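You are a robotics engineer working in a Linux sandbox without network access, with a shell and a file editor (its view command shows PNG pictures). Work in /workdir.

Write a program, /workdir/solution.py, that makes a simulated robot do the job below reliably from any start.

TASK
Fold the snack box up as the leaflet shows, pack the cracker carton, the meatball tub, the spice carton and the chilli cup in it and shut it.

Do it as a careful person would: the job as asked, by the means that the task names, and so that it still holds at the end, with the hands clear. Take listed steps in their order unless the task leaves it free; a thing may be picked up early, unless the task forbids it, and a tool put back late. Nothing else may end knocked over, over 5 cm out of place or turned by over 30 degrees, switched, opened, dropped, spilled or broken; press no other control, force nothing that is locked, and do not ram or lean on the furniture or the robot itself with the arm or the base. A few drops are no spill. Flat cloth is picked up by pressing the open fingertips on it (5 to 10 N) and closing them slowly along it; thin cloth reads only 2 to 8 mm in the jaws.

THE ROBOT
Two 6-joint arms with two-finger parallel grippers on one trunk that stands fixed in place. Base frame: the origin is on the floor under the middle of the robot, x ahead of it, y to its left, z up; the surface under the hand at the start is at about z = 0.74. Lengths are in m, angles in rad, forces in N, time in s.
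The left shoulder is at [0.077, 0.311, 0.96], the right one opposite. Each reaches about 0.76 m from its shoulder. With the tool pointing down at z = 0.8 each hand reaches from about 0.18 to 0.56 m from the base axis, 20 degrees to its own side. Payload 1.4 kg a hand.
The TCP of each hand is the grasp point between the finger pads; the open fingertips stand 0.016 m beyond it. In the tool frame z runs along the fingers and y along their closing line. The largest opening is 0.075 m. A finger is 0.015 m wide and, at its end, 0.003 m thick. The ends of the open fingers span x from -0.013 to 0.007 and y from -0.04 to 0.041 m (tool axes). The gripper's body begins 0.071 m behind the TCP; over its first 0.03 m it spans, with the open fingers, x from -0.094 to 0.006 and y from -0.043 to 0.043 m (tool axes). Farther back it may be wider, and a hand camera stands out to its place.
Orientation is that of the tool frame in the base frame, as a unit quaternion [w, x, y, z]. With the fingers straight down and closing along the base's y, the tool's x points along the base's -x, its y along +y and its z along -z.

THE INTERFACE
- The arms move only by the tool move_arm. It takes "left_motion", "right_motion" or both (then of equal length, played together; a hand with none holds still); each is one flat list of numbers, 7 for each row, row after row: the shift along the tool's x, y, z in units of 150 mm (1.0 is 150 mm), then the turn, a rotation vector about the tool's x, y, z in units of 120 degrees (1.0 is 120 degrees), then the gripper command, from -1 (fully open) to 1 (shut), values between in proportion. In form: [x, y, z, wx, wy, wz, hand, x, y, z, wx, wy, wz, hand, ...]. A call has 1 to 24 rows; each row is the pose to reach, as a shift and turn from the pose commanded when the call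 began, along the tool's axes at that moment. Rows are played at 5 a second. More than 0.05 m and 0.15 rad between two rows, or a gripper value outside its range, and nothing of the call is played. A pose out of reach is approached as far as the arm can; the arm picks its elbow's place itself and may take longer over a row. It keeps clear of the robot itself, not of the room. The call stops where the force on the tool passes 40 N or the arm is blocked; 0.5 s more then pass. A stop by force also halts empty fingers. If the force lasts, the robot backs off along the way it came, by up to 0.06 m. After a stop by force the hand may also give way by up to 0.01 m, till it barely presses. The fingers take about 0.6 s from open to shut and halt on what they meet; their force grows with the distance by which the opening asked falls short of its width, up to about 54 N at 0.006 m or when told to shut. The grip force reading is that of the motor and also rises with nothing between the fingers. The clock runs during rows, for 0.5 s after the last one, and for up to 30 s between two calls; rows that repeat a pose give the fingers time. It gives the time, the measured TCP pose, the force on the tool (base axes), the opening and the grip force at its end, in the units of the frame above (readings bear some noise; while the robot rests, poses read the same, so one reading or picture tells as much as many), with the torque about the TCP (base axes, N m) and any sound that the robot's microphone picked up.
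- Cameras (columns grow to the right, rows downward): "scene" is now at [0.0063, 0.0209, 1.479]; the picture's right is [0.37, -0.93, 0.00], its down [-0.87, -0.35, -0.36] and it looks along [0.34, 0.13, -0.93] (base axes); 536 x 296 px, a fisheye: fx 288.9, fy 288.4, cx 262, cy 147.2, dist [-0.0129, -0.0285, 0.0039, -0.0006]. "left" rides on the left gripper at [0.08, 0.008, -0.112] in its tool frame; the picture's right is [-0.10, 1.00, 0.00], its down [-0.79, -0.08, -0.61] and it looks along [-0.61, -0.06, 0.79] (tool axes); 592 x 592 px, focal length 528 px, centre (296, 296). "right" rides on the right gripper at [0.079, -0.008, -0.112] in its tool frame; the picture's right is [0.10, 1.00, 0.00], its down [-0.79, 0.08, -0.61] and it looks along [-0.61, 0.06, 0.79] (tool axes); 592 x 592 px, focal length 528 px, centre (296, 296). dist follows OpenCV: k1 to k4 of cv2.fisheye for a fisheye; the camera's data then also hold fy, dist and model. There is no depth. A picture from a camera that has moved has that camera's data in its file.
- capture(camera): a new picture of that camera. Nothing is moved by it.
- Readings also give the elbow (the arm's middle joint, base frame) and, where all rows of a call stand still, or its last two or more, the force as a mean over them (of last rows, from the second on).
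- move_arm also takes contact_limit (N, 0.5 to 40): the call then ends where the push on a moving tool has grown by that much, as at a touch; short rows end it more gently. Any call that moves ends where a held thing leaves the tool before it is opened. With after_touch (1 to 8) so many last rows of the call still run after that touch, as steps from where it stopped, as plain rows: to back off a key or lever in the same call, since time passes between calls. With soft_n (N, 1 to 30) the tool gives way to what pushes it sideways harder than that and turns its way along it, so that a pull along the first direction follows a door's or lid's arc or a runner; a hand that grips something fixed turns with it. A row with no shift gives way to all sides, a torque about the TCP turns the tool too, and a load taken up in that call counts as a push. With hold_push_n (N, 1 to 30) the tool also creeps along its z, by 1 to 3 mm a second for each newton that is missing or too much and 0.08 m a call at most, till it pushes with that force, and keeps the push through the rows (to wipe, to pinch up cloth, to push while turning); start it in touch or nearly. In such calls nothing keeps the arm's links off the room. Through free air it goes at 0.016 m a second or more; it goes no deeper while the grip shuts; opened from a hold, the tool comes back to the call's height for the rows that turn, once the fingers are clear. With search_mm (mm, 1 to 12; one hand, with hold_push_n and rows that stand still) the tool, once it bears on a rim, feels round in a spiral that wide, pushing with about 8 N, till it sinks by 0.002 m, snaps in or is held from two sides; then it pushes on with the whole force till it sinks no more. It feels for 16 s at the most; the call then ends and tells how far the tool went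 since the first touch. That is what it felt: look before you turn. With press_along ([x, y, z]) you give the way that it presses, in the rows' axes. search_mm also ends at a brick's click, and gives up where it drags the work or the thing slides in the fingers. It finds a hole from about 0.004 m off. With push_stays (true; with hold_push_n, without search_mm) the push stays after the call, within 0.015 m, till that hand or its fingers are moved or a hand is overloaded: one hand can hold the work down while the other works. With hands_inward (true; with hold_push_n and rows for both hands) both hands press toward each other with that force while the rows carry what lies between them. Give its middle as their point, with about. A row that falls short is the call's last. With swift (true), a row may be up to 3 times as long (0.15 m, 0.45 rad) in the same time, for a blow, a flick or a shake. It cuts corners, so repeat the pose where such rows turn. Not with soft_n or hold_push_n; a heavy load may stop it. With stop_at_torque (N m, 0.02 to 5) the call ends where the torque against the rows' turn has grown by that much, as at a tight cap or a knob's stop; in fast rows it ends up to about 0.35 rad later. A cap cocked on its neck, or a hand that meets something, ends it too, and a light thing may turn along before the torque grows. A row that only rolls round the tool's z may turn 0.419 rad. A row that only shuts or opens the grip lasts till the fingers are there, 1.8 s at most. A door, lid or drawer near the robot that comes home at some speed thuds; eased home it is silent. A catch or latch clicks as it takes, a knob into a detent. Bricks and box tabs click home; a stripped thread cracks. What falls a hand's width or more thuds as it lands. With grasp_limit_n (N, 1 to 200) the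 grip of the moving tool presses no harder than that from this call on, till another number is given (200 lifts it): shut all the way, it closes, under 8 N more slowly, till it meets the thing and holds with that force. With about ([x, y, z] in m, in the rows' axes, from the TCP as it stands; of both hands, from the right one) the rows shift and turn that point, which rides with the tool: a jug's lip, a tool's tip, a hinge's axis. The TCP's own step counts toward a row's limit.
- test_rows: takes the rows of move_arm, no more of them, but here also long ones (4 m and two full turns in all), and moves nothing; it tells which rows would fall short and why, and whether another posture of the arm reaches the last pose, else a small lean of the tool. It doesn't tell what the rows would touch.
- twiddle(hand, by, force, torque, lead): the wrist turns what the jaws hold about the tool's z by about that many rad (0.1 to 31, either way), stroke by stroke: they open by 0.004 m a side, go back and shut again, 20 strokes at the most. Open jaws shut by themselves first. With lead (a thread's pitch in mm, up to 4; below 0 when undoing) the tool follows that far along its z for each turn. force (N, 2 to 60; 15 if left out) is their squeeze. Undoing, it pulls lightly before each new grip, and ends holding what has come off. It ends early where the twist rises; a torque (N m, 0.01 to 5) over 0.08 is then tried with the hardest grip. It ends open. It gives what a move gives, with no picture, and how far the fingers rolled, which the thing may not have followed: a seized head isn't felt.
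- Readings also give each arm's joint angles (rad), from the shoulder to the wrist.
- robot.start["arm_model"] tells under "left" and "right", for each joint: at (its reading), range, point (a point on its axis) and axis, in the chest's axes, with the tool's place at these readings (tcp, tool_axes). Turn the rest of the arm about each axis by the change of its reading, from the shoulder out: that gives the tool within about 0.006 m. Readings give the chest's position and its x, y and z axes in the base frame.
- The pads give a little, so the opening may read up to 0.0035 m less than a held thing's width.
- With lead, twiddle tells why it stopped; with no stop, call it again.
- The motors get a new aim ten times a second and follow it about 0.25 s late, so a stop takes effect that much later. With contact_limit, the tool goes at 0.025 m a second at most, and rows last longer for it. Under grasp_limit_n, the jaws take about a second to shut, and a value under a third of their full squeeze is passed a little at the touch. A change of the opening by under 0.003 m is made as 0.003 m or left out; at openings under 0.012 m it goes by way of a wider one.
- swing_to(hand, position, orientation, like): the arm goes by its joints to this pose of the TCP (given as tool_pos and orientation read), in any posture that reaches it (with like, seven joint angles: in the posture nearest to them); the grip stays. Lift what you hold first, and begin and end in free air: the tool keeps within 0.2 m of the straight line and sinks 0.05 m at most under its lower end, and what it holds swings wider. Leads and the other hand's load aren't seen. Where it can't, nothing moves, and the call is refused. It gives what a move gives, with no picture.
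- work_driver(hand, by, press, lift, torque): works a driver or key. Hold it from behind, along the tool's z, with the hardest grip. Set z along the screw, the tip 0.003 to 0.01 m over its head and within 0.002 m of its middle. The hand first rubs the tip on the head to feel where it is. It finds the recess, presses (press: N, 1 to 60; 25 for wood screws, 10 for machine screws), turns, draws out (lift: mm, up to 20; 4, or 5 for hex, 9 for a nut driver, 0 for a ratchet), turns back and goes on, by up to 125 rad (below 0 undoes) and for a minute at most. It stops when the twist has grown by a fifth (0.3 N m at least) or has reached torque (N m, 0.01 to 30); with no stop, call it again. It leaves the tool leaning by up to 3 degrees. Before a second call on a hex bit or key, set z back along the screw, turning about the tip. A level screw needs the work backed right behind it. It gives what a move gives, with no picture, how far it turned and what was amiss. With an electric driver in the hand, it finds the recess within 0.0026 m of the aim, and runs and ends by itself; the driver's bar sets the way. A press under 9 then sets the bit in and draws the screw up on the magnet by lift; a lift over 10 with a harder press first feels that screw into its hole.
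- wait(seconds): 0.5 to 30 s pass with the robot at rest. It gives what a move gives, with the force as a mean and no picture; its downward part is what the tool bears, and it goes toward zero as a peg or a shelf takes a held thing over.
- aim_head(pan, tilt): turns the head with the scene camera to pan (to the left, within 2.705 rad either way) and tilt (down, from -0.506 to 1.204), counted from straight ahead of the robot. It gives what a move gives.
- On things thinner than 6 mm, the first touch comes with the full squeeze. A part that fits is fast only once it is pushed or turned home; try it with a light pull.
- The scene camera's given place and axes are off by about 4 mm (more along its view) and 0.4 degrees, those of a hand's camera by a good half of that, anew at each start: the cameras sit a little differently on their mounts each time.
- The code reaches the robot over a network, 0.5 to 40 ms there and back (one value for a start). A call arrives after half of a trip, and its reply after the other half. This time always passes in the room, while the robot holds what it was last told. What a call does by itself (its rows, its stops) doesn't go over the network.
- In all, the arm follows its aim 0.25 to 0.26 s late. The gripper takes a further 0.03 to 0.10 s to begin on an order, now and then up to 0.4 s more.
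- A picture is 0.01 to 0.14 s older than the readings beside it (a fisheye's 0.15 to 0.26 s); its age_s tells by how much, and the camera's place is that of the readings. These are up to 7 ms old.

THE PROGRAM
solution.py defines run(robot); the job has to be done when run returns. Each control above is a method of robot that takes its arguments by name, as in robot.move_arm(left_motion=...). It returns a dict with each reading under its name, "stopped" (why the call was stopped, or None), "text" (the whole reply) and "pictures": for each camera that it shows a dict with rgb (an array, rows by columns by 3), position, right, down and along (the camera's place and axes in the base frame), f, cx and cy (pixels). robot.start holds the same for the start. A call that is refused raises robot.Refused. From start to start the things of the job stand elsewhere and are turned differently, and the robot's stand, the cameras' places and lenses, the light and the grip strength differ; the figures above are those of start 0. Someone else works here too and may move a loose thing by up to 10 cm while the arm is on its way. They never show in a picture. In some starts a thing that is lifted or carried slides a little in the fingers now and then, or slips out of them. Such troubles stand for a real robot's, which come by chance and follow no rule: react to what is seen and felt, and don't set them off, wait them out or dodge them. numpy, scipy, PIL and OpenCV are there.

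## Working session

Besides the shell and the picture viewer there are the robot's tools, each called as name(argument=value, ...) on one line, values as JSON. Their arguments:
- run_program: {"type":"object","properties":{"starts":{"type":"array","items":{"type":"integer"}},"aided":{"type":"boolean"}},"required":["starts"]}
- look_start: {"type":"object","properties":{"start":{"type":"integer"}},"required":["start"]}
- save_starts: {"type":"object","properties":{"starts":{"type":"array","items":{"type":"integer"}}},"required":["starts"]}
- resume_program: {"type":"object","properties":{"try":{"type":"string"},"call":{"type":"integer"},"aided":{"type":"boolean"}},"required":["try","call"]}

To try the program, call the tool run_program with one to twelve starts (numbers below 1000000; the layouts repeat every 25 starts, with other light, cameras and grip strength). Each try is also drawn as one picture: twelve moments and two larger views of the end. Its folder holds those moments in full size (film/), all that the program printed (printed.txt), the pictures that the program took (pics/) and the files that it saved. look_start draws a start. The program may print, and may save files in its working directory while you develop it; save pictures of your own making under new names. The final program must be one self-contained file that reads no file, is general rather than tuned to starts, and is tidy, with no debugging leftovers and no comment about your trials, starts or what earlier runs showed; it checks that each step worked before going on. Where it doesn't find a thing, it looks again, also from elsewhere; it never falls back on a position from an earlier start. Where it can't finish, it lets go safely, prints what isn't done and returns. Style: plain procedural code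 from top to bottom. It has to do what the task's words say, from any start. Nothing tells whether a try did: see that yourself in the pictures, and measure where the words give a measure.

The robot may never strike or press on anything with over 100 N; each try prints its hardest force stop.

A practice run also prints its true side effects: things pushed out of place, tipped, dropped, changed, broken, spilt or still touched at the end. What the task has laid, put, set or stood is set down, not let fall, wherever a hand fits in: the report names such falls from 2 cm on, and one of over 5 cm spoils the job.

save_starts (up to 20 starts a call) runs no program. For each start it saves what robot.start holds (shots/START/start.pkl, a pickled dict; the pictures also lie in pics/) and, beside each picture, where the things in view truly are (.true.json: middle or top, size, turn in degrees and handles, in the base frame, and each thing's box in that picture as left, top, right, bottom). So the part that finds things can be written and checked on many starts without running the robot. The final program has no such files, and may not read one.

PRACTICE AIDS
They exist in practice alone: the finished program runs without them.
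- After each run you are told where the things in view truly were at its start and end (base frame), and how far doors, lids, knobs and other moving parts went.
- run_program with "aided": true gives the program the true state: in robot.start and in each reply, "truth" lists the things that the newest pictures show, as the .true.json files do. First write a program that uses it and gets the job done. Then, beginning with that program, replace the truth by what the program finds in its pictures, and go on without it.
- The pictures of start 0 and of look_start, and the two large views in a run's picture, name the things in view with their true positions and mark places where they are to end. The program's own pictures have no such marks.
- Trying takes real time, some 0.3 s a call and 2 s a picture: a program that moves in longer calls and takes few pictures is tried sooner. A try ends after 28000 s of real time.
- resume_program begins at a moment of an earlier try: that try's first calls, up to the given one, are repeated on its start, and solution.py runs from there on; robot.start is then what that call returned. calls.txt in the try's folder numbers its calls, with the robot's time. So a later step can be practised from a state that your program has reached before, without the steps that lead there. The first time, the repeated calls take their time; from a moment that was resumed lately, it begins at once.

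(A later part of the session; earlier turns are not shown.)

```bash
cd /workdir && ls && wc -l src/*.py solution.py && cat src/i_pack.py
```

```text
__pycache__
exp
exp2
go.sh
old
pics
runs
shots
solution.py
src
src_104
start0
tmp
tools
   387 src/a_arm.py
   130 src/b_box.py
   111 src/c_route.py
   273 src/d_see.py
   232 src/e_look.py
    72 src/f_survey.py
   196 src/g_hold.py
   255 src/h_fold.py
   202 src/i_pack.py
    93 src/j_shut.py
   185 src/k_job.py
  2136 solution.py
  4272 total


# ------------------------------------------------------------------ seeing the goods

# name: length, width, height, the colour that it is printed with and its place in the box
GOODS = {"cracker carton": (66, 44, 24, (165, 50, 55), (-40, -37)), "meatball tub": (56, 56, 26, (55, 55, 55), (36, -41)),
         "spice carton": (52, 36, 22, (45, 125, 85), (40, 21)), "chilli cup": (44, 44, 24, (195, 95, 70), (-38, 25))}
CREAM = (200, 196, 185)
WORKTOP = (500, 80), 400  # the middle of the area in which the head searches for the goods, and how far it reaches


def is_round(name):
    return GOODS[name][0] == GOODS[name][1]


def likeness(name, yaw, step, blur):
    """A picture of a good's top on a dark ground, the part of it that is to be compared, and the top alone."""
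    length, width, _, ink, _ = GOODS[name]
    half = int((np.hypot(length, width * (not is_round(name))) / 2 + 6) / step)
    grid = step * (np.moveaxis(np.mgrid[:4 * half + 2, :4 * half + 2, :1], 0, -1)[:, :, 0] / 2 - half - 0.25) @ rot(Z, yaw)
    u, v = 2 * abs(grid[..., 0]) / length, 2 * grid[..., 1] / width
    if is_round(name):
        beyond, writing = (np.hypot(u, v) - 1) * width / 2, np.hypot(u, v) < 0.64
        inked = np.select([abs(np.hypot(u, v) - 0.815) < 0.04, np.hypot(u, v) < 0.5], [1, 0.22])
    else:
        beyond, writing = np.maximum((u - 1) * length, (abs(v) - 1) * width) / 2, (u < 0.55) & (abs(v - 0.32) < 0.25)
        inked = np.select([writing, (u < 0.9) & (abs(v - 0.32) < 0.42), (u < 0.7) & (abs(v + 0.5) < 0.13)], [0.5, 0, 0.7], 1)
    colours = np.where(beyond[..., None] < 0, CREAM + inked[..., None] * (vec(*ink) - CREAM), 70)
    return [cv2.resize(np.float32(image), None, fx=0.5, fy=0.5, interpolation=cv2.INTER_AREA)
            for image in (cv2.GaussianBlur(colours, (0, 0), 2 * blur / step), (beyond < 2 * blur) & ~writing, beyond < -blur)]


def match_good(view, name, middle, reach, floor, yaws):
    """The place (x, y, yaw) within reach of the middle at which the view looks most like a good on this floor, and how much."""
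    top = vec(*middle[:2], TABLE + floor + GOODS[name][2])
    blur = max(1.15, 0.9 * np.linalg.norm(top - camera_pose(view)[0]) / view["lens"]["f"])
    step, results = 2 if view["camera"] == "scene" else 0.8, []
    count = int((reach + 46) / step)
    pixels = project(view, top + step * np.moveaxis(np.mgrid[-count:count + 1, -count:count + 1, :1], 0, -1)[:, :, 0])
    image, clear = cv2.GaussianBlur(sample(view["rgb"], pixels) + 3, (0, 0), 1 / step), np.float32(sample(view["clear"], pixels))

    def pattern(rgb):
        return rgb[..., 2] / cv2.GaussianBlur(rgb[..., 1] + rgb[..., 2], (0, 0), 4 * blur / step) - 0.5

    def mean(plane, weights):
        return cv2.matchTemplate(plane, weights / weights.sum(), cv2.TM_CCORR)

    seen = pattern(image)
    for yaw in yaws[:1] if is_round(name) else yaws:
        colours, compared, alone = likeness(name, yaw, step, blur)
        wanted = pattern(colours) - np.average(pattern(colours), weights=compared)
        spreads = (mean(seen**2, compared) - mean(seen, compared)**2 + 3e-4) * np.average(wanted**2, weights=compared)
        score = cv2.matchTemplate(seen, wanted * compared, cv2.TM_CCORR) / compared.sum() / np.sqrt(spreads)
        tint = np.log([mean(image[..., i], alone) / np.average(colours[..., i], weights=alone) for i in range(3)])
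        score -= np.maximum(0, np.ptp(tint, axis=0) - 0.15) + 2 * np.maximum(0, 0.85 - mean(clear, alone))
        cell = vec(*np.unravel_index(score.argmax(), score.shape))
        results.append((score.max(), *top[:2] + step * (cell + len(alone) // 2 - count), yaw))
    return vec(*max(results)[1:]), max(results)[0]


def floor_at(place):
    if (abs(to_box(vec(*place[:2], TABLE))[:2]) < (BASE_X, BASE_Y)).all():
        return CARD
    return BOARD_TOP * (cv2.pointPolygonTest(S["board"], tuple(place[:2]), False) > 0)


def sight(view, name, near, reach, least=0.57):
    """The place of a good in a hand's view, or None where it is not within reach of this place."""
    place = match_good(view, name, near, reach, floor_at(near), range(0, 360, 10))[0]
    place, score = match_good(view, name, place, 12, floor_at(place), place[2] + np.arange(-7.5, 8, 1.5))
    return place if score > least else None


def find_goods():
    """See from the head roughly where the board and the goods are."""
    park()
    view = snap("scene")
    S["board"] = find_board(view)
    S["things"]["board"] = board_points(35)
    for name in GOODS:
        if not is_packed(name):
            S["goods"][name] = match_good(view, name, *WORKTOP, BOARD_TOP, range(0, 360, 10))[0]


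def places_to_search(name):
    yield S["goods"][name]
    find_goods()
    yield S["goods"][name]
    yield S["box"]
    yield from (S["board"] + S["board"].mean(0)) / 2
    yield from np.linspace(S["box"][:2], S["board"].mean(0), 4)[1:3]


def locate(name):
    """Measure with the left hand's camera where a good is."""
    for near in places_to_search(name):
        here = read_joints("left")
        goals = outlooks("left", [vec(*near[:2], TABLE + 30)], 12, (190, 300), 0.8)
        for goal in sorted(goals, key=lambda goal: np.linalg.norm(joints_for("left", goal) - here))[:2]:
            view = snap_from("left", goal)
            place = view and sight(view, name, near, 100)
            if place is not None:
                S["goods"][name] = place
                return
        S["goods"][name] = vec(*S["board"].mean(0), 0)
    raise Trouble("the " + name + " is nowhere to be seen")


def good_points(name):
    """Points round a good's sides, in the base frame."""
    (length, width, height, _, _), place = GOODS[name], S["goods"][name]
    outline = CIRCLE if is_round(name) else np.clip(1.5 * np.vstack([CIRCLE, CIRCLE @ rot(Z, 15)]), -1, 1)
    outline = (outline * vec(length, width, 0) / 2) @ rot(Z, place[2]).T + vec(*place[:2], TABLE + floor_at(place))
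    return np.vstack([outline + level * height * Z for level in (0.4, 1)])


def is_packed(name):
    """Whether the good stands in the box, clear of where the wings and the flap go in."""
    points = to_box(good_points(name))[:, :2] if name in S["goods"] else np.inf
    return bool(np.all((points > vec(-81, -76)) & (points < vec(81, 57))))


# ------------------------------------------------------------------ packing

GRIP_HEIGHT = 9  # of the fingertips over a good's foot
GRIP_FORCE = 10  # what the light cartons bear


def round_good(place, toward, by, width):
    """The aim that has the jaws round a good; the gripper leans toward a bearing with its camera underneath."""
    axes, height = lean(toward, by, -90), floor_at(place) + GRIP_HEIGHT + max(0, by - 30) / 2
    return aim(vec(*place[:2], TABLE + height) + 4 * axes[:, 2] * [1, 1, 0], axes, width)


def carrying(pick, put):
    """The way from over the place where a good stands to over its place in the box."""
    inward = (shoulder("left") - pick["tip"]) * [1, 1, 0]
    lifted = moved(pick, 45 * Z)
    return [lifted, dict(lifted, tip=lifted["tip"] + unit(inward) * max(0, np.linalg.norm(inward) - 470)), moved(put, 68 * Z)]


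def plan_transfer(name):
    """The aims that pick the good up and put it down with the same lean, and the place that it then has."""
    (length, width, _, _, slot), place, plans = GOODS[name], S["goods"][name], []
    target, things = from_box([*slot, 0]), [S["things"]["leaflet"], board_points(BOARD_TOP + 3)]
    things += [good_points(other) for other in GOODS if other != name]

    def margin(goal, room):
        return min(0, spare("left", goal) - 0.14, (room(joints_for("left", goal)) - 3) / 100)

    for span, turns in [(width, range(0, 360, 15))] if is_round(name) else [(width, (0, 180)), (length, (90, 270))]:
        wide, narrow = (room_around("left", min(OPEN, span + extra), things) for extra in (18, 8))
        for by in range(15, 50, 3):
            picks = [(margin(goal, wide) - abs(wrap(place[2] + turn - bearing(shoulder("left") - goal["tip"]))) / 2e4, turn, goal)
                     for turn in turns for goal in [round_good(place, place[2] + turn, by, span)]]
            puts = [(margin(goal, narrow) - abs(toward - 90) / 2e3 * (not is_round(name)) - abs(toward - 105) / 2e4, toward, goal)
                    for toward in range(90, 136 if is_round(name) else 103, 3)
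                    for goal in [round_good(target, S["box"][2] + toward, by, span)]]
            (first, turn, pick), (second, toward, put) = (max(options, key=lambda option: option[0]) for options in (picks, puts))
            way = min(margin(goal, wide) for goal in steps(moved(pick, 45 * Z), carrying(pick, put), 60, 20))
            packed = vec(*target[:2], S["box"][2] + toward - turn)
            plans.append((first + second + way - by / 2e3 - 0.02 * (span > 60), pick, put, packed))
    return max(plans, key=lambda plan: plan[0])[1:]


def set_down(goal):
    """Lower the held good to this aim and let go of it."""
    move("left", [moved(goal, 12 * Z)], step=12, persist=0)
    move("left", [moved(goal, -1.5 * Z, force=-0.7 * Z)], step=4, rest=1, persist=0)
    opened = dict(goal, tip=read_tip("left"), width=min(OPEN, goal["width"] + 8), squeeze=0)
    move("left", [opened], rest=2)
    move("left", [moved(opened, 20 * Z), moved(opened, 68 * Z)], step=14)


def transfer(name):
    """Take a good from where it was seen to its place in the box."""
    pick, put, packed = plan_transfer(name)
    span, place, closing = pick["width"], S["goods"][name], pick["axes"][:, 1]
    set_jaws("left", min(OPEN, span + 18))
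    swing("left", moved(backed(pick, 50), 12 * Z, width=min(OPEN, span + 18)), rest=3)
    seen = sight(snap("left"), name, place, 20, 0.4)
    if seen is None or np.linalg.norm((seen - place) * [1, 1, not is_round(name)]) > 10:
        raise Trouble("the " + name + " is not where it was")
    pick["tip"] += closing * (closing[:2] @ (seen - place)[:2])
    move("left", [moved(pick, z * Z, width=min(OPEN, span + 18)) for z in (30, 0)], step=10, rest=1)
    pick, put = (dict(goal, squeeze=span) for goal in (pick, put))
    move("left", [pick], rest=9, grasp_limit_n=GRIP_FORCE)
    if not -(5 if is_round(name) else 9) < read_width("left") - span < 3:
        raise Trouble("the jaws did not close on the " + name)
    try:
        move("left", carrying(pick, put), step=20, rest=2, persist=0)
        if read_width("left") < span - 10:
            raise Trouble("the " + name + " slipped out")
        if not box_in_place():
            raise Trouble("the box is not where it was")
    except Trouble:
        if read_width("left") > span - 10:
            move("left", carrying(pick, put)[1::-1], step=20, persist=0)
            set_down(pick)
        raise
    set_down(put)
    S["goods"][name] = packed
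```

```bash
cd /workdir && cat src/k_job.py && cat src/e_look.py && cat exp2/dev.py && cat tools/build.sh && cat tmp/stub.py
```

```text
# ------------------------------------------------------------------ the job

# For each stage of the work: between which places (x, y, yaw) the box is to stand, and how far it then reaches toward the board.
STATIONS = {"near side": ((385, -255, -5), (410, -215, 5), 225), "far side": ((360, -255, -5), (400, -215, 5), 225),
            "roll": ((355, -215, -5), (390, -185, 5), 118), "back": ((355, -235, -5), (390, -195, 5), 105),
            "far wing": ((363, -215, -23), (387, -185, -13), 105), "near wing": ((413, -205, -8), (437, -175, 2), 105),
            "packing": ((360, -175, -3), (385, -145, 10), 97), "shutting": ((345, -205, -8), (415, -130, 14), 85)}


def station(stage):
    """The limits of the box's place at a stage of the work: in the hands' reach, on the table, clear of board and leaflet."""
    low, high = np.array(STATIONS[stage][:2], float)
    high[1] = min(high[1], S["board"][:, 1].min() - STATIONS[stage][2])
    low[1] = min(low[1], high[1] - 25)
    if stage == "near side":
        low[0] = max(low[0], S["edge"] + 162)
        high[0] = low[0] + 28
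    high[0] = np.clip(S["things"]["leaflet"][:, 0].min() - 160, low[0] + 16, high[0])
    return low, high


def free_hands():
    """Let go with both hands, last with the one that holds the box down."""
    for hand in sorted(HANDS, key=lambda hand: -S["aim"][hand]["force"][2]):
        try:
            let_go(hand)
        except Trouble as trouble:
            print("While letting go:", trouble)


def attempt(panels, step, *arguments):
    """Do a step that moves the box or these panels, free the hands if it goes wrong, and see what came of it."""
    before = dict(S["angles"])
    try:
        step(*arguments)
    except Trouble as trouble:
        print("Trying again:", trouble)
        free_hands()
    look([name for name in CREASES if name in panels or abs(S["angles"][name] - before[name]) > 10], before)


def bring_to(stage):
    """Move the box till it stands where this stage wants it; each try allows for what the last one missed."""
    low, high = station(stage)
    target = middle = (low + high) / 2
    for tries in range(7):
        leeway = max(4 * (stage == S["stage"]), tries) * vec(3, 3, 1)
        if (S["box"] > low - leeway).all() and (S["box"] < high + leeway).all():
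            S["stage"] = stage
            return
        attempt([], shift_box, target)
        miss = target - S["box"]
        target = middle + 0.7 * miss * (abs(miss) < (25, 25, 8)).all()
    raise Trouble("the box could not be moved to where it can be worked on")


def fold(panel, least, stage, step, *arguments):
    """Repeat a step till the panel stands at the least angle."""
    for _ in range(4):
        if S["angles"][panel] < least:
            if stage:
                bring_to(stage)
            attempt([panel], step, *arguments)
    if S["angles"][panel] < least:
        raise Trouble("the " + panel + " does not stay folded")


def learn_hands(count):
    """Calibrate both hands on the flat blank, and once more if the blank was moved meanwhile."""
    for _ in range(4):
        find_box([S["angles"]])
        was, errors = S["box"], {camera: known.copy() for camera, known in S["errors"].items()}
        try:
            for hand in HANDS:
                calibrate(hand, count)
                park()
            find_box([S["angles"]])
            if (abs(S["box"] - was) < (2.5, 2.5, 1)).all():
                S["calibrated"] = True
                return
        except Trouble as trouble:
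            print("Trying again:", trouble)
        S["errors"] = errors
    raise Trouble("the hands' cameras could not be calibrated")


def get_ready():
    survey()
    learn_hands(6)
    bring_to("near side")
    learn_hands(11)


def fold_wings(least):
    for end in ENDS:
        fold(end + " wing", 42, end + " wing", turn_wing, end)
        fold(end + " wing", least, end + " wing", flatten_wing, end)


def fold_sides(slack=0):
    for end in ("near", "far"):
        fold(end + " side", 13, end + " side", lift_side, end)
        fold(end + " side", 70 - slack, end + " side", raise_side, end)
    for end in ENDS:
        fold(end + " front ear", 68 - slack, "far side", turn_front_ear, end)


def fold_up():
    """The leaflet's steps, in its order, up to the open box."""
    fold_sides()
    for _ in range(8):
        if not is_rolled():
            fold_sides(15)
        if S["angles"]["front wall"] < 30:
            bring_to("far side")
            attempt(["front wall"], raise_front_wall)
        elif not (is_rolled() and S["seated"]):
            bring_to("roll")
            attempt(ROLLED, reseat_tabs if is_rolled() else roll_front_wall)
    if not is_rolled():
        raise Trouble("the front wall does not stay rolled")
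    S["angles"].update({end + panel: 90 for end in ENDS for panel in (" side", " front ear")})
    for end in ENDS:
        fold(end + " back ear", 60, "back", turn_back_ear, end)
        fold(end + " back ear", 84, "back", flatten_back_ear, end)
    fold("back wall", 15, "back", raise_back_wall)
    fold("lid", 28, "back", raise_lid)
    fold_wings(87)
    fold("flap", 45, "near wing", turn_flap)


def pack(name):
    """Bring a good into the box, unless it is seen there already."""
    for tries in range(6):
        locate(name)
        if is_packed(name):
            return
        try:
            if tries < 5:
                transfer(name)
        except Trouble as trouble:
            print("Trying again:", trouble)
            free_hands()
            look()
            bring_to("packing")
    raise Trouble("the " + name + " is not in the box")


def pack_goods():
    """Pack the goods one by one, then see that they all still stand as they should."""
    bring_to("packing")
    find_goods()
    for name in [*GOODS, *GOODS]:
        pack(name)


def shut_box():
    """Shut the lid and see that it is down and stays so."""
    for _ in range(5):
        if S["angles"]["back wall"] < 65:
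            fold_wings(84)
            bring_to("shutting")
        fold("flap", 40, None, turn_flap)
        S["home"] = False
        attempt(SHUT, press_lid if is_shut() else shut_lid)
        if S["home"] and is_shut() and lid_covers_goods():
            return
    raise Trouble("the lid does not stay shut")


def run(robot):
    """Do the job stage by stage; where that can't be done, let go and tell what is left."""
    to_do = {"finding the box": get_ready, "folding it up": fold_up, "packing the goods": pack_goods, "shutting it": shut_box}
    try:
        begin(robot)
        for stage in list(to_do):
            to_do[stage]()
            del to_do[stage]
        print("The box is folded, packed and shut.")
        park()
    except Exception as trouble:
        free_hands()
        print("Stopped because", trouble, "- not done:", ", ".join(to_do) or "parking the arms")


# ------------------------------------------------------------------ looking

# An arm's errors: 6 joint offsets, 6 joints' flex, its base's shift and turn, its camera's shift and turn.
USUAL_ERRORS = vec(*[0] * 7, 0.0005, 0.002, 0.009, 0.009, 0, *[0] * 12)
ERROR_SPREAD = vec(*[0.02] * 3, *[0.05] * 3, 1e-6, 0.002, 0.003, 0.012, 0.015, 0.01,
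                   *[12] * 3, *[0.012] * 3, *[2.5] * 3, *[0.004] * 3)
PARKED = {"left": aim([250, 500, 980], lean(225, 15, -90), OPEN), "right": aim([200, -600, 980], lean(115, 15, -90), OPEN)}


def park():
    for hand in HANDS:
        if np.linalg.norm(S["aim"][hand]["tip"] - PARKED[hand]["tip"]) > 5:
            swing(hand, PARKED[hand])


def outlooks(hand, targets, count, far, steep=0.64):
    """Aims in free air from which the hand's camera sees one of the targets steeply from above."""
    chance, room, goals = np.random.default_rng(S["looks"]), room_around(hand, OPEN), []
    offset, turn = S["mount"][hand]
    S["looks"] += 1
    for _ in range(4000):
        axes = lean(*chance.uniform([0, 0, 0], [360, 50, 360]))
        sight = axes @ turn @ unit(vec(0, -0.2, 1))
        goal = aim(chance.choice(targets) - chance.uniform(*far) * sight + axes @ (FINGER_END * Z - offset), axes, OPEN)
        if sight[2] < -steep and spare(hand, goal) > 0.2 and room(joints_for(hand, goal)) > 35:
            goals.append(goal)
            if len(goals) == count:
                break
    return goals


def telling_views(hand, goals, knobs, count, haste):
    """Those of the aims whose pictures together tell most about the knobs, in a short round."""
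    news, q, known, chosen = [], joints_for(hand, S["aim"][hand]), np.eye(len(knobs)), []
    for goal in goals:
        view = {"camera": hand, "lens": S["lens"][hand], "q": joints_for(hand, goal), "nudge": np.zeros(6)}
        view["clear"] = clear_of_robot(view, (int(2 * view["lens"]["cy"]), int(2 * view["lens"]["cx"])))
        slopes = slopes_of(misfit_of(view, *card_edges(view)[:4]), knobs + own_knobs(view, LEEWAY))[1] / 3
        shared, own = slopes[:-6], slopes[-6:]
        told = shared @ shared.T - shared @ own.T @ np.linalg.solve(own @ own.T + np.eye(6), own @ shared.T)
        news.append((told, view["q"], goal))
    for _ in range(min(count, len(news))):
        gains = [np.linalg.slogdet(known + told)[1] - haste * np.linalg.norm(place - q) for told, place, _ in news]
        chosen.append(news.pop(np.argmax(gains)))
        known = known + chosen[-1][0]
    while chosen:
        _, q, goal = chosen.pop(np.argmin([np.linalg.norm(place - q) for _, place, _ in chosen]))
        yield goal


def snap_from(hand, goal):
    """A view from this aim, or None where the arm doesn't get there."""
    if read_width(hand) < OPEN - 3:
        set_jaws(hand, OPEN)
    try:
        swing(hand, goal, rest=3)
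    except Trouble:
        return None
    return snap(hand)


def support(views, among=None, afresh=True):
    """How many of these rim points the views show where they are expected, and how many they should show."""
    for view in views * afresh:
        match_card(view, 3)
    rims, found = (np.concatenate(part) for part in zip(*[view["support"] for view in views]))
    found = found if among is None else found[among[rims]]
    return int(found.sum()), len(found)


def register(view):
    """Find by how much the camera of this view is off, the box's place being known. Tells whether that worked."""
    seeming, (place, axes) = search_box(view, S["box"][2] + np.arange(-8, 9, 2), 60)[0], camera_pose(view)
    turn = rot(Z, S["box"][2] - seeming[2])
    moved = turn @ (place - [*seeming[:2], 0]) + [*S["box"][:2], 0]
    view["nudge"][:] = *((moved - place) @ axes), *unspin(axes.T @ turn @ axes)
    adjust([view], [], (20, 14, 8, 5, 3), leeway=(15, 0.05))
    found, expected = support([view])
    return found > max(40, 0.7 * expected)


def calibrate(hand, count):
    """Learn where the hand truly is, and how its joints drag, from views of the flat blank."""
    errors, views, drags = S["errors"][hand], [], []
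    knobs = [(errors, i, USUAL_ERRORS[i], ERROR_SPREAD[i]) for i in range(24)]
    for _ in range(3):
        for goal in telling_views(hand, outlooks(hand, card_points(), 70, (200, 330)), knobs, count - len(views), 0):
            view = snap_from(hand, goal)
            if view and register(view):
                views.append(view)
                drags.append((joints_at(hand, *S["sent"][hand]) - view["q"]) * S["sense"][hand])
                adjust(views, knobs, (4,))
        if len(views) >= 0.8 * count:
            adjust(views, knobs, (3, 2))
            S["lag"][hand] = np.clip(np.median(drags, axis=0), 0, 3 * USUAL_LAG)
            return views
    raise Trouble("the " + hand + " hand's camera does not show the blank well enough")


def agreement(views):
    """How well the views bear the box out; cut edges, which show best, count threefold."""
    found, expected = vec(*support(views)) + 2 * vec(*support(views, RIM_CUT, False))
    return (found - 0.45 * expected) / 3


def place_knobs():
    return [(S["box"], i, S["box"][i], spread) for i, spread in enumerate((15, 15, 8))]


def doubt(name, doubtful):
    if is_locked(name):
        return 0.3
    return 40 if name in doubtful else 1 if abs(S["angles"][name]) < 3 else 4


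def angle_knobs(doubtful):
    return [(S["angles"], name, S["angles"][name], doubt(name, doubtful)) for name in CREASES]


def steady(doubtful):
    """The panels that can be trusted to stand as they are thought to."""
    loose = [*doubtful, "back wall"] if S["angles"]["back wall"] > 5 else doubtful
    return [name for name in PANELS if not any(name in family(other) for other in loose) or is_locked(name)]


def place_box(view, folds, others=()):
    """Find the box in the scene picture; it is folded in one of these ways or, less likely, in one of the others."""
    was, covering, results = S["box"], [], []
    for S["angles"] in others:
        covering.append((search_box(view, was[2] + np.arange(-42, 43, 6), 200)[1], S["angles"]))
    for angles in [*folds, *[angles for _, angles in sorted(covering, key=lambda pair: -pair[0])[:4]]]:
        S["box"], S["angles"] = was, dict(angles)
        S["box"] = search_box(view, was[2] + np.arange(-45, 46, 3), 200)[0]
        view["nudge"][:] = 0
        adjust([view], place_knobs(), (16, 8, 4), steady(["back wall"] * bool(others)))
        if others:
            adjust([view], [(S["angles"], name, S["angles"][name], 8) for name in SHUT], (20, 12, 6), family("back wall"))
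        results.append((agreement([view]) + 5 * (len(results) < len(folds)), S["box"], S["angles"]))
    _, S["box"], S["angles"] = max(results, key=lambda result: result[0])


def remember(view):
    """Keep in mind which of the box's edges the scene picture shows."""
    match_card(view, 3)
    rims, found = view["support"]
    S["seen"] = view["nudge"], np.isin(np.arange(len(RIM)), rims[found])


def find_box(folds, others=()):
    park()
    view = snap("scene")
    place_box(view, folds, others)
    remember(view)
    return view


def choose(views, guesses, spread):
    """Take that of the guessed angles with which the box's edges agree best with the views."""
    usual, worth = dict(S["angles"]), []
    for guess in guesses:
        S["angles"].update(guess)
        worth.append(agreement(views) - 2 * (sum(guess[name] - usual[name] for name in guess) / spread)**2)
    S["angles"].update(guesses[np.argmax(worth)])


def scan(views, name, spread):
    """Try the angles round the supposed one; with the back wall's, also the slopes of the lid."""
    now, reach = S["angles"][name], min(4 * spread, 24 if name in ("back wall", "lid") else 200)
    step, least = {"back wall": 8, "lid": 2}.get(name, 4), -90 if name == "flap" else -10
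    angles = np.unique(np.clip(now + np.arange(-reach, reach + 1, step), least, 116))
    if name == "back wall":
        slopes = S["angles"]["lid"] + now + np.arange(-21, 22, 3)
        choose(views, [{name: angle, "lid": slope - angle} for angle in angles for slope in slopes], spread)
    else:
        choose(views, [{name: angle} for angle in angles], spread)


def fit_box(views, doubtful):
    """Fit the box's place and angles to the views. Tells whether they bear the result out."""
    adjust(views, place_knobs(), (20, 12, 6), steady(doubtful))
    for name in CREASES:
        found, expected = support(views, rims_of(family(name) if name in ("front wall", "lid") else [name]))
        if name in ROLLED:
            if name == "front wall" and not S["seated"] and (set(ROLLED) & set(doubtful) or found < 0.6 * (expected - 4)):
                loose = [(wall, 0) for wall in range(0, 64, 4)] + [(wall, curl) for wall in (45, 52) for curl in range(6, 124, 6)]
                choose(views, [ROLLED] + [{"front wall": wall, **curled(curl)} for wall, curl in loose], 150)
        elif name in doubtful:
            scan(views, name, 40)
        elif found < 0.7 * (expected - 4) and not is_locked(name):
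            scan(views, name, 6)
    adjust(views, place_knobs() + angle_knobs(doubtful), (8, 6, 4, 3))
    found, expected = support(views)
    edges = [support(views, rims_of(family(name)) & RIM_CUT, False) for name in set(doubtful) - set(steady(doubtful))]
    return found > max(8, 0.6 * expected) and (is_shut() or all(seen > max(8, 0.48 * wanted) for seen, wanted in edges))


def measure(views, doubtful, hands):
    """Add views from these hands, one after the other, till they show how the box stands. Tells whether they did."""
    targets = [from_box(on_panel(name, [*np.mean(PANELS[name][3], axis=0), 1])) for name in ["base", *doubtful]]
    for hand in hands:
        swaying = [{"lid": S["angles"]["lid"] + by} for by in (-15, 15) if "lid" not in steady(doubtful)]
        S["things"]["lid"] = np.vstack([card_points(changes) for changes in [{}, *swaying]])
        goals = outlooks(hand, targets, 24, (230, 380))
        more = [snap_from(hand, goal) for goal in telling_views(hand, goals, place_knobs() + angle_knobs(doubtful), 2, 0.7)]
        views += [view for view in more if view]
        park()
        del S["things"]["lid"]
        if any(more) and fit_box(views, doubtful):
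            return True
    return False


def lid_folds():
    """The box as it is thought to be, but with back wall and lid in all the ways in which they may stand."""
    return [{**S["angles"], "back wall": wall, "lid": lid} for wall in (0, 25, 48, 70, 87) for lid in (0, 20, 40, 57, 72, 94)
            if lid < 60 or wall > 60]


def look(doubtful=(), before=None):
    """Measure where the box stands and how it is folded; before holds the angles that it had before the last step."""
    folds = [S["angles"]] + [before] * bool(doubtful)
    if is_rolled() and "inner wall" in doubtful:
        folds.append({**S["angles"], "front wall": 50, **curled(100)})
    others = lid_folds() * ("lid" not in steady(doubtful))
    for hands in (("right", "left"), ("left", "right", "left"), ("right", "left", "right", "left")):
        view = find_box(folds, others)
        if not S["calibrated"] or measure([view], doubtful, hands):
            remember(view)
            return
    raise Trouble("the pictures do not show how the box stands")
"""dev harness: loads src/*.py into one namespace, logs calls with the truth, saves state after every look"""
import sys,glob,pickle,copy,traceback,time,os
for _f in sorted(glob.glob('/workdir/src/*.py')): exec(compile(open(_f).read(),_f,'exec'),globals())
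np.set_printoptions(precision=1,suppress=True,linewidth=200)
D={}
NM={'Sf':'far side','Sn':'near side','Eff':'far front ear','Efn':'near front ear','FW':'front wall','WT':'wall top','IW':'inner wall','Ebf':'far back ear','Ebn':'near back ear','BW':'back wall','L':'lid','Wf':'far wing','Wn':'near wing','LF':'flap'}
AB={v:k for k,v in NM.items()}
SH={'right side':'Sn','left side':'Sf','right front ear':'Efn','left front ear':'Eff','right back ear':'Ebn','left back ear':'Ebf','front wall':'FW','wall top':'WT','inner wall':'IW','back wall':'BW','lid':'L','lid flap':'LF','right lid wing':'Wn','left lid wing':'Wf'}
def true_angles(T=None): T=T or D['truth']; return {NM[v]:T['snack box '+k]['now'] for k,v in SH.items() if 'snack box '+k in T}
def true_box(T=None): b=(T or D['truth'])['snack box']; return vec(b['centre'][0]*1000,b['centre'][1]*1000,wrap(b['yaw']-180))
def where():
    return '>'.join(f'{f.name}:{f.lineno}' for f in traceback.extract_stack() if '/src/' in f.filename and f.name not in('move','play','run','attempt','fold','fold_up','call','get_ready'))
def state(T=None):
    T=T or D['truth']
    if 'snack box' not in T: return ''
    A=true_angles(T); return ' '.join(f'{k}={A[v]:.0f}' for k,v in NM.items() if abs(A.get(v,0))>0.6)+' box %.0f %.0f y%.0f'%tuple(true_box(T))+' z%.0f t%s'%(T['snack box']['centre'][2]*1000-741,T['snack box']['tilt'])
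_call=call
def call(name,**a):
    r=_call(name,**a); D['n']+=1
    for t in r.get('truth',[]): D['truth'][t['name']]=t
    e={k:v for k,v in r.items() if k not in('pictures','arm_model','truth','text')}; e.update(n=D['n'],name=name,truth=dict(D['truth']),where=where(),sent0=dict(S.get('sent',{})),args=a)
    if name=='move_arm':
        try: e['hands']={h:(to_box(read_tip(h)),to_box(read_tip(h,1)),to_box(read_tip(h,-1)),read_width(h),r[h+'_grasp_force']) for h in HANDS}; e['moved']=[h for h in HANDS if h+'_motion' in a]
        except KeyError: pass
    if name=='capture': D['last']=r['pictures'][a['camera']]
    D['log'].append(e)
    if name in('move_arm','swing_to','wait'):
        for l in r['text'].split('\n'):
            if l and not l.startswith(('left_','right_','chest','head','time_s','left joints','right joints','truth','stops so far')): print('\n  >>',D['n'],e['where'],l[:110])
    return r
_play=play
def play(ways,*a,**k):
    _play(ways,*a,**k)
    if D['log']: D['log'][-1]['push']={h:(read_push(h,S['aim'][h]['finger'])@rot(Z,S['box'][2]),to_box(S['aim'][h]['tip']),S['aim'][h]['finger']) for h in HANDS}
def plain(): return copy.deepcopy({k:v for k,v in S.items() if k not in('robot','reply')})
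def mark(tag=''):
    D['marks'][D['n']]=(plain(),{k:v for k,v in S['reply'].items() if k not in('pictures','text','truth')},dict(D['truth']),D['fold'])
def pack_view(v): return dict(camera=v['camera'],picture=dict(v['lens'],rgb=cv2.imencode('.png',v['lens']['rgb'])[1]),clear=np.packbits(v['clear']))
_fit=fit_box
def fit_box(views,doubtful):
    s=plain(); ok=_fit(views,doubtful)
    if not os.environ.get('DRY'): pickle.dump((s,[pack_view(v) for v in views],doubtful,dict(D['truth'])),open('fit%03d.pkl'%D['n'],'wb'))
    if not ok: print('  fit not borne out',len(views),support(views),[(AB[n],support(views,rims_of(family(n)))) for n in doubtful])
    return ok
_look=look
def look(doubtful=(),before=None):
    t=time.time()
    try: _look(doubtful,before)
    except Trouble as e:
        if not D['truth'] or not D['cheat']: raise
        print('  LOOK FAILED',e)
    if D['truth']:
        A=true_angles(); err={AB[n]:round(S['angles'][n]-A[n]) for n in A if abs(S['angles'][n]-A[n])>3}
        off=S['box']-true_box()-(S.get('gauge',0))
        print(D['n'],'t=%.0f'%S['reply']['time_s'],state(),'| off',off,err or '','%.0fs'%(time.time()-t))
        if D['cheat'] and S['calibrated']:
            S['angles'].update({n:A[n] for n in A if abs(S['angles'][n]-A[n])>6})
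            if (abs(off)>[8,8,3]).any(): print('  CHEAT pose'); S['box']=true_box()+S.get('gauge',0)
    else: print(D['n'],'t=%.0f'%S['reply']['time_s'],' '.join(f"{k}={S['angles'][v]:.0f}" for k,v in NM.items() if abs(S['angles'][v])>2),'box',S['box'])
    mark()
_cal=calibrate
def calibrate(h,c):
    t=time.time(); v=_cal(h,c); e=S['errors'][h]
    if D['truth']: S['gauge']=S['box']-true_box()
    print(D['n'],'cal',h,len(v),support(v),'joints',np.degrees(e[:6]),'base',e[12:15],'lag',np.degrees(S['lag'][h]).round(2),'nudge %.2f'%np.std([x['nudge'][:3] for x in v]),'%.0fs'%(time.time()-t))
_survey=survey
def survey():
    _survey(); L=S['things']['leaflet']; print(D['n'],'survey edge',S['edge'],'board low %.0f'%S['board'][:,1].min(),'leaflet',L[0,:2],L[-41,:2],'box',S['box'],state()); mark()
_attempt=attempt
def attempt(panels,step,*a):
    key=(step.__name__,str(a)); D['tries'][key]=D['tries'].get(key,0)+1
    if step.__name__ not in('shift_box',) and D['tries'][key]>D['most']: raise Trouble('dev: too many tries of %s'%(key,))
    print('#',D['n'],step.__name__,*[np.round(x) if isinstance(x,np.ndarray) else x for x in a],end=' '); return _attempt(panels,step,*a)
_fold=fold
def fold(panel,*a):
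    D['fold']+=1
    if D['stop'] and D['stop']==a[2].__name__: raise Trouble('dev stop')
    if S['angles']['inner wall']<90 or 'front' not in panel: _fold(panel,*a)
def good_truth(name): t=D['truth'].get(name); return vec(1000*t['centre'][0],1000*t['centre'][1],t['yaw']),round(t['foot_top_z'][0]*1000-740),t['tilt']
_sight=sight
def sight(view,name,near,reach,*a):
    p=_sight(view,name,near,reach,*a); s=match_good(view,name,p,3,floor_at(p),[p[2]])[1] if p is not None else match_good(view,name,near,reach,floor_at(near),range(0,360,10))[1]
    o=''
    if name in D['truth']:
        t,z,tilt=good_truth(name); o='z%d t%s '%(z,tilt)
        if p is not None: e=p-t-S.get('gauge',0); e[2]=wrap(e[2])*(not is_round(name)); o+='err %s'%e
    print(D['n'],'sight',name[:3],'%.2f'%s,o,'' if p is None or floor_at(p)!=CARD else 'in box %s'%to_box(vec(*p[:2],0))[:2]); return p
_pack=pack
def pack(name):
    _pack(name); mark(); print(D['n'],'t=%.0f'%S['reply']['time_s'],'packed',name)
def go(robot,at=None,cheat=True,stop=None,body=None,most=2):
    if not os.environ.get('DRY'): sys.stdout=open('log.txt','w',buffering=1)
    D.update(n=0,log=[],truth={},marks={},fold=0,first=0,cheat=cheat,stop=stop,tries={},most=most); t=time.time(); g=globals()
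    for x in robot.start.get('truth',[]): D['truth'][x['name']]=x
    if at:
        D['marks']={k:v for k,v in pickle.load(open(glob.glob(f'/workdir/runs/{at[0]}*')[0]+'/marks.pkl','rb')).items() if k<=at[1]}
        s,r,D['truth'],D['first']=copy.deepcopy(D['marks'][at[1]]); D['n']=at[1]
        g['begin']=lambda robot:(S.update(goods={}),S.update(s),S.update(robot=robot,reply=robot.start if 'left_tool_pos' in robot.start else r))
        if D['first']: g['get_ready']=lambda:None
    try:
        if body: begin(robot); body()
        else: run(robot)
    except Exception as e: print('FAIL',e,'' if isinstance(e,Trouble) else traceback.format_exc()[-900:])
    finally:
        print('END',D['n'],'t=%.0f'%S['reply']['time_s'],'real %.0fs'%(time.time()-t),state())
        pickle.dump(D['marks'],open('marks.pkl','wb')); pickle.dump(D['log'],open('log.pkl','wb'))
_bip=box_in_place
def box_in_place():
    log=[]; g=globals(); sup=g['support']
    def spy(*a): r=sup(*a); log.append(r); return r
    g['support']=spy
    try: ok=_bip()
    finally: g['support']=sup
    off=(S['box']-true_box()-S.get('gauge',0)) if D['truth'] else 0
    D['log'][-1]['bip']=(ok,log,off)
    if not ok: print('  bip',log,off,end=' ')
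    return ok
_lcg=lid_covers_goods
def lid_covers_goods():
    view=snap('scene'); v=sample(np.float32(card_mask(view)), project(view, from_box(np.moveaxis(np.mgrid[-75:76:5, -65:66:5, 53:54], 0, -1)[:, :, 0]))).mean()
    print(D['n'],'cover %.3f'%v); return _lcg()
#!/bin/bash
cat /workdir/src/*.py > /workdir/${1:-solution.py}; python3 -m pyflakes /workdir/${1:-solution.py} 2>/dev/null; python3 -m py_compile /workdir/${1:-solution.py}; wc -l /workdir/${1:-solution.py}
import sys; sys.path.insert(0,'/workdir/exp2')
import dev
def run(robot): dev.go(robot,most=9,cheat=False)
```

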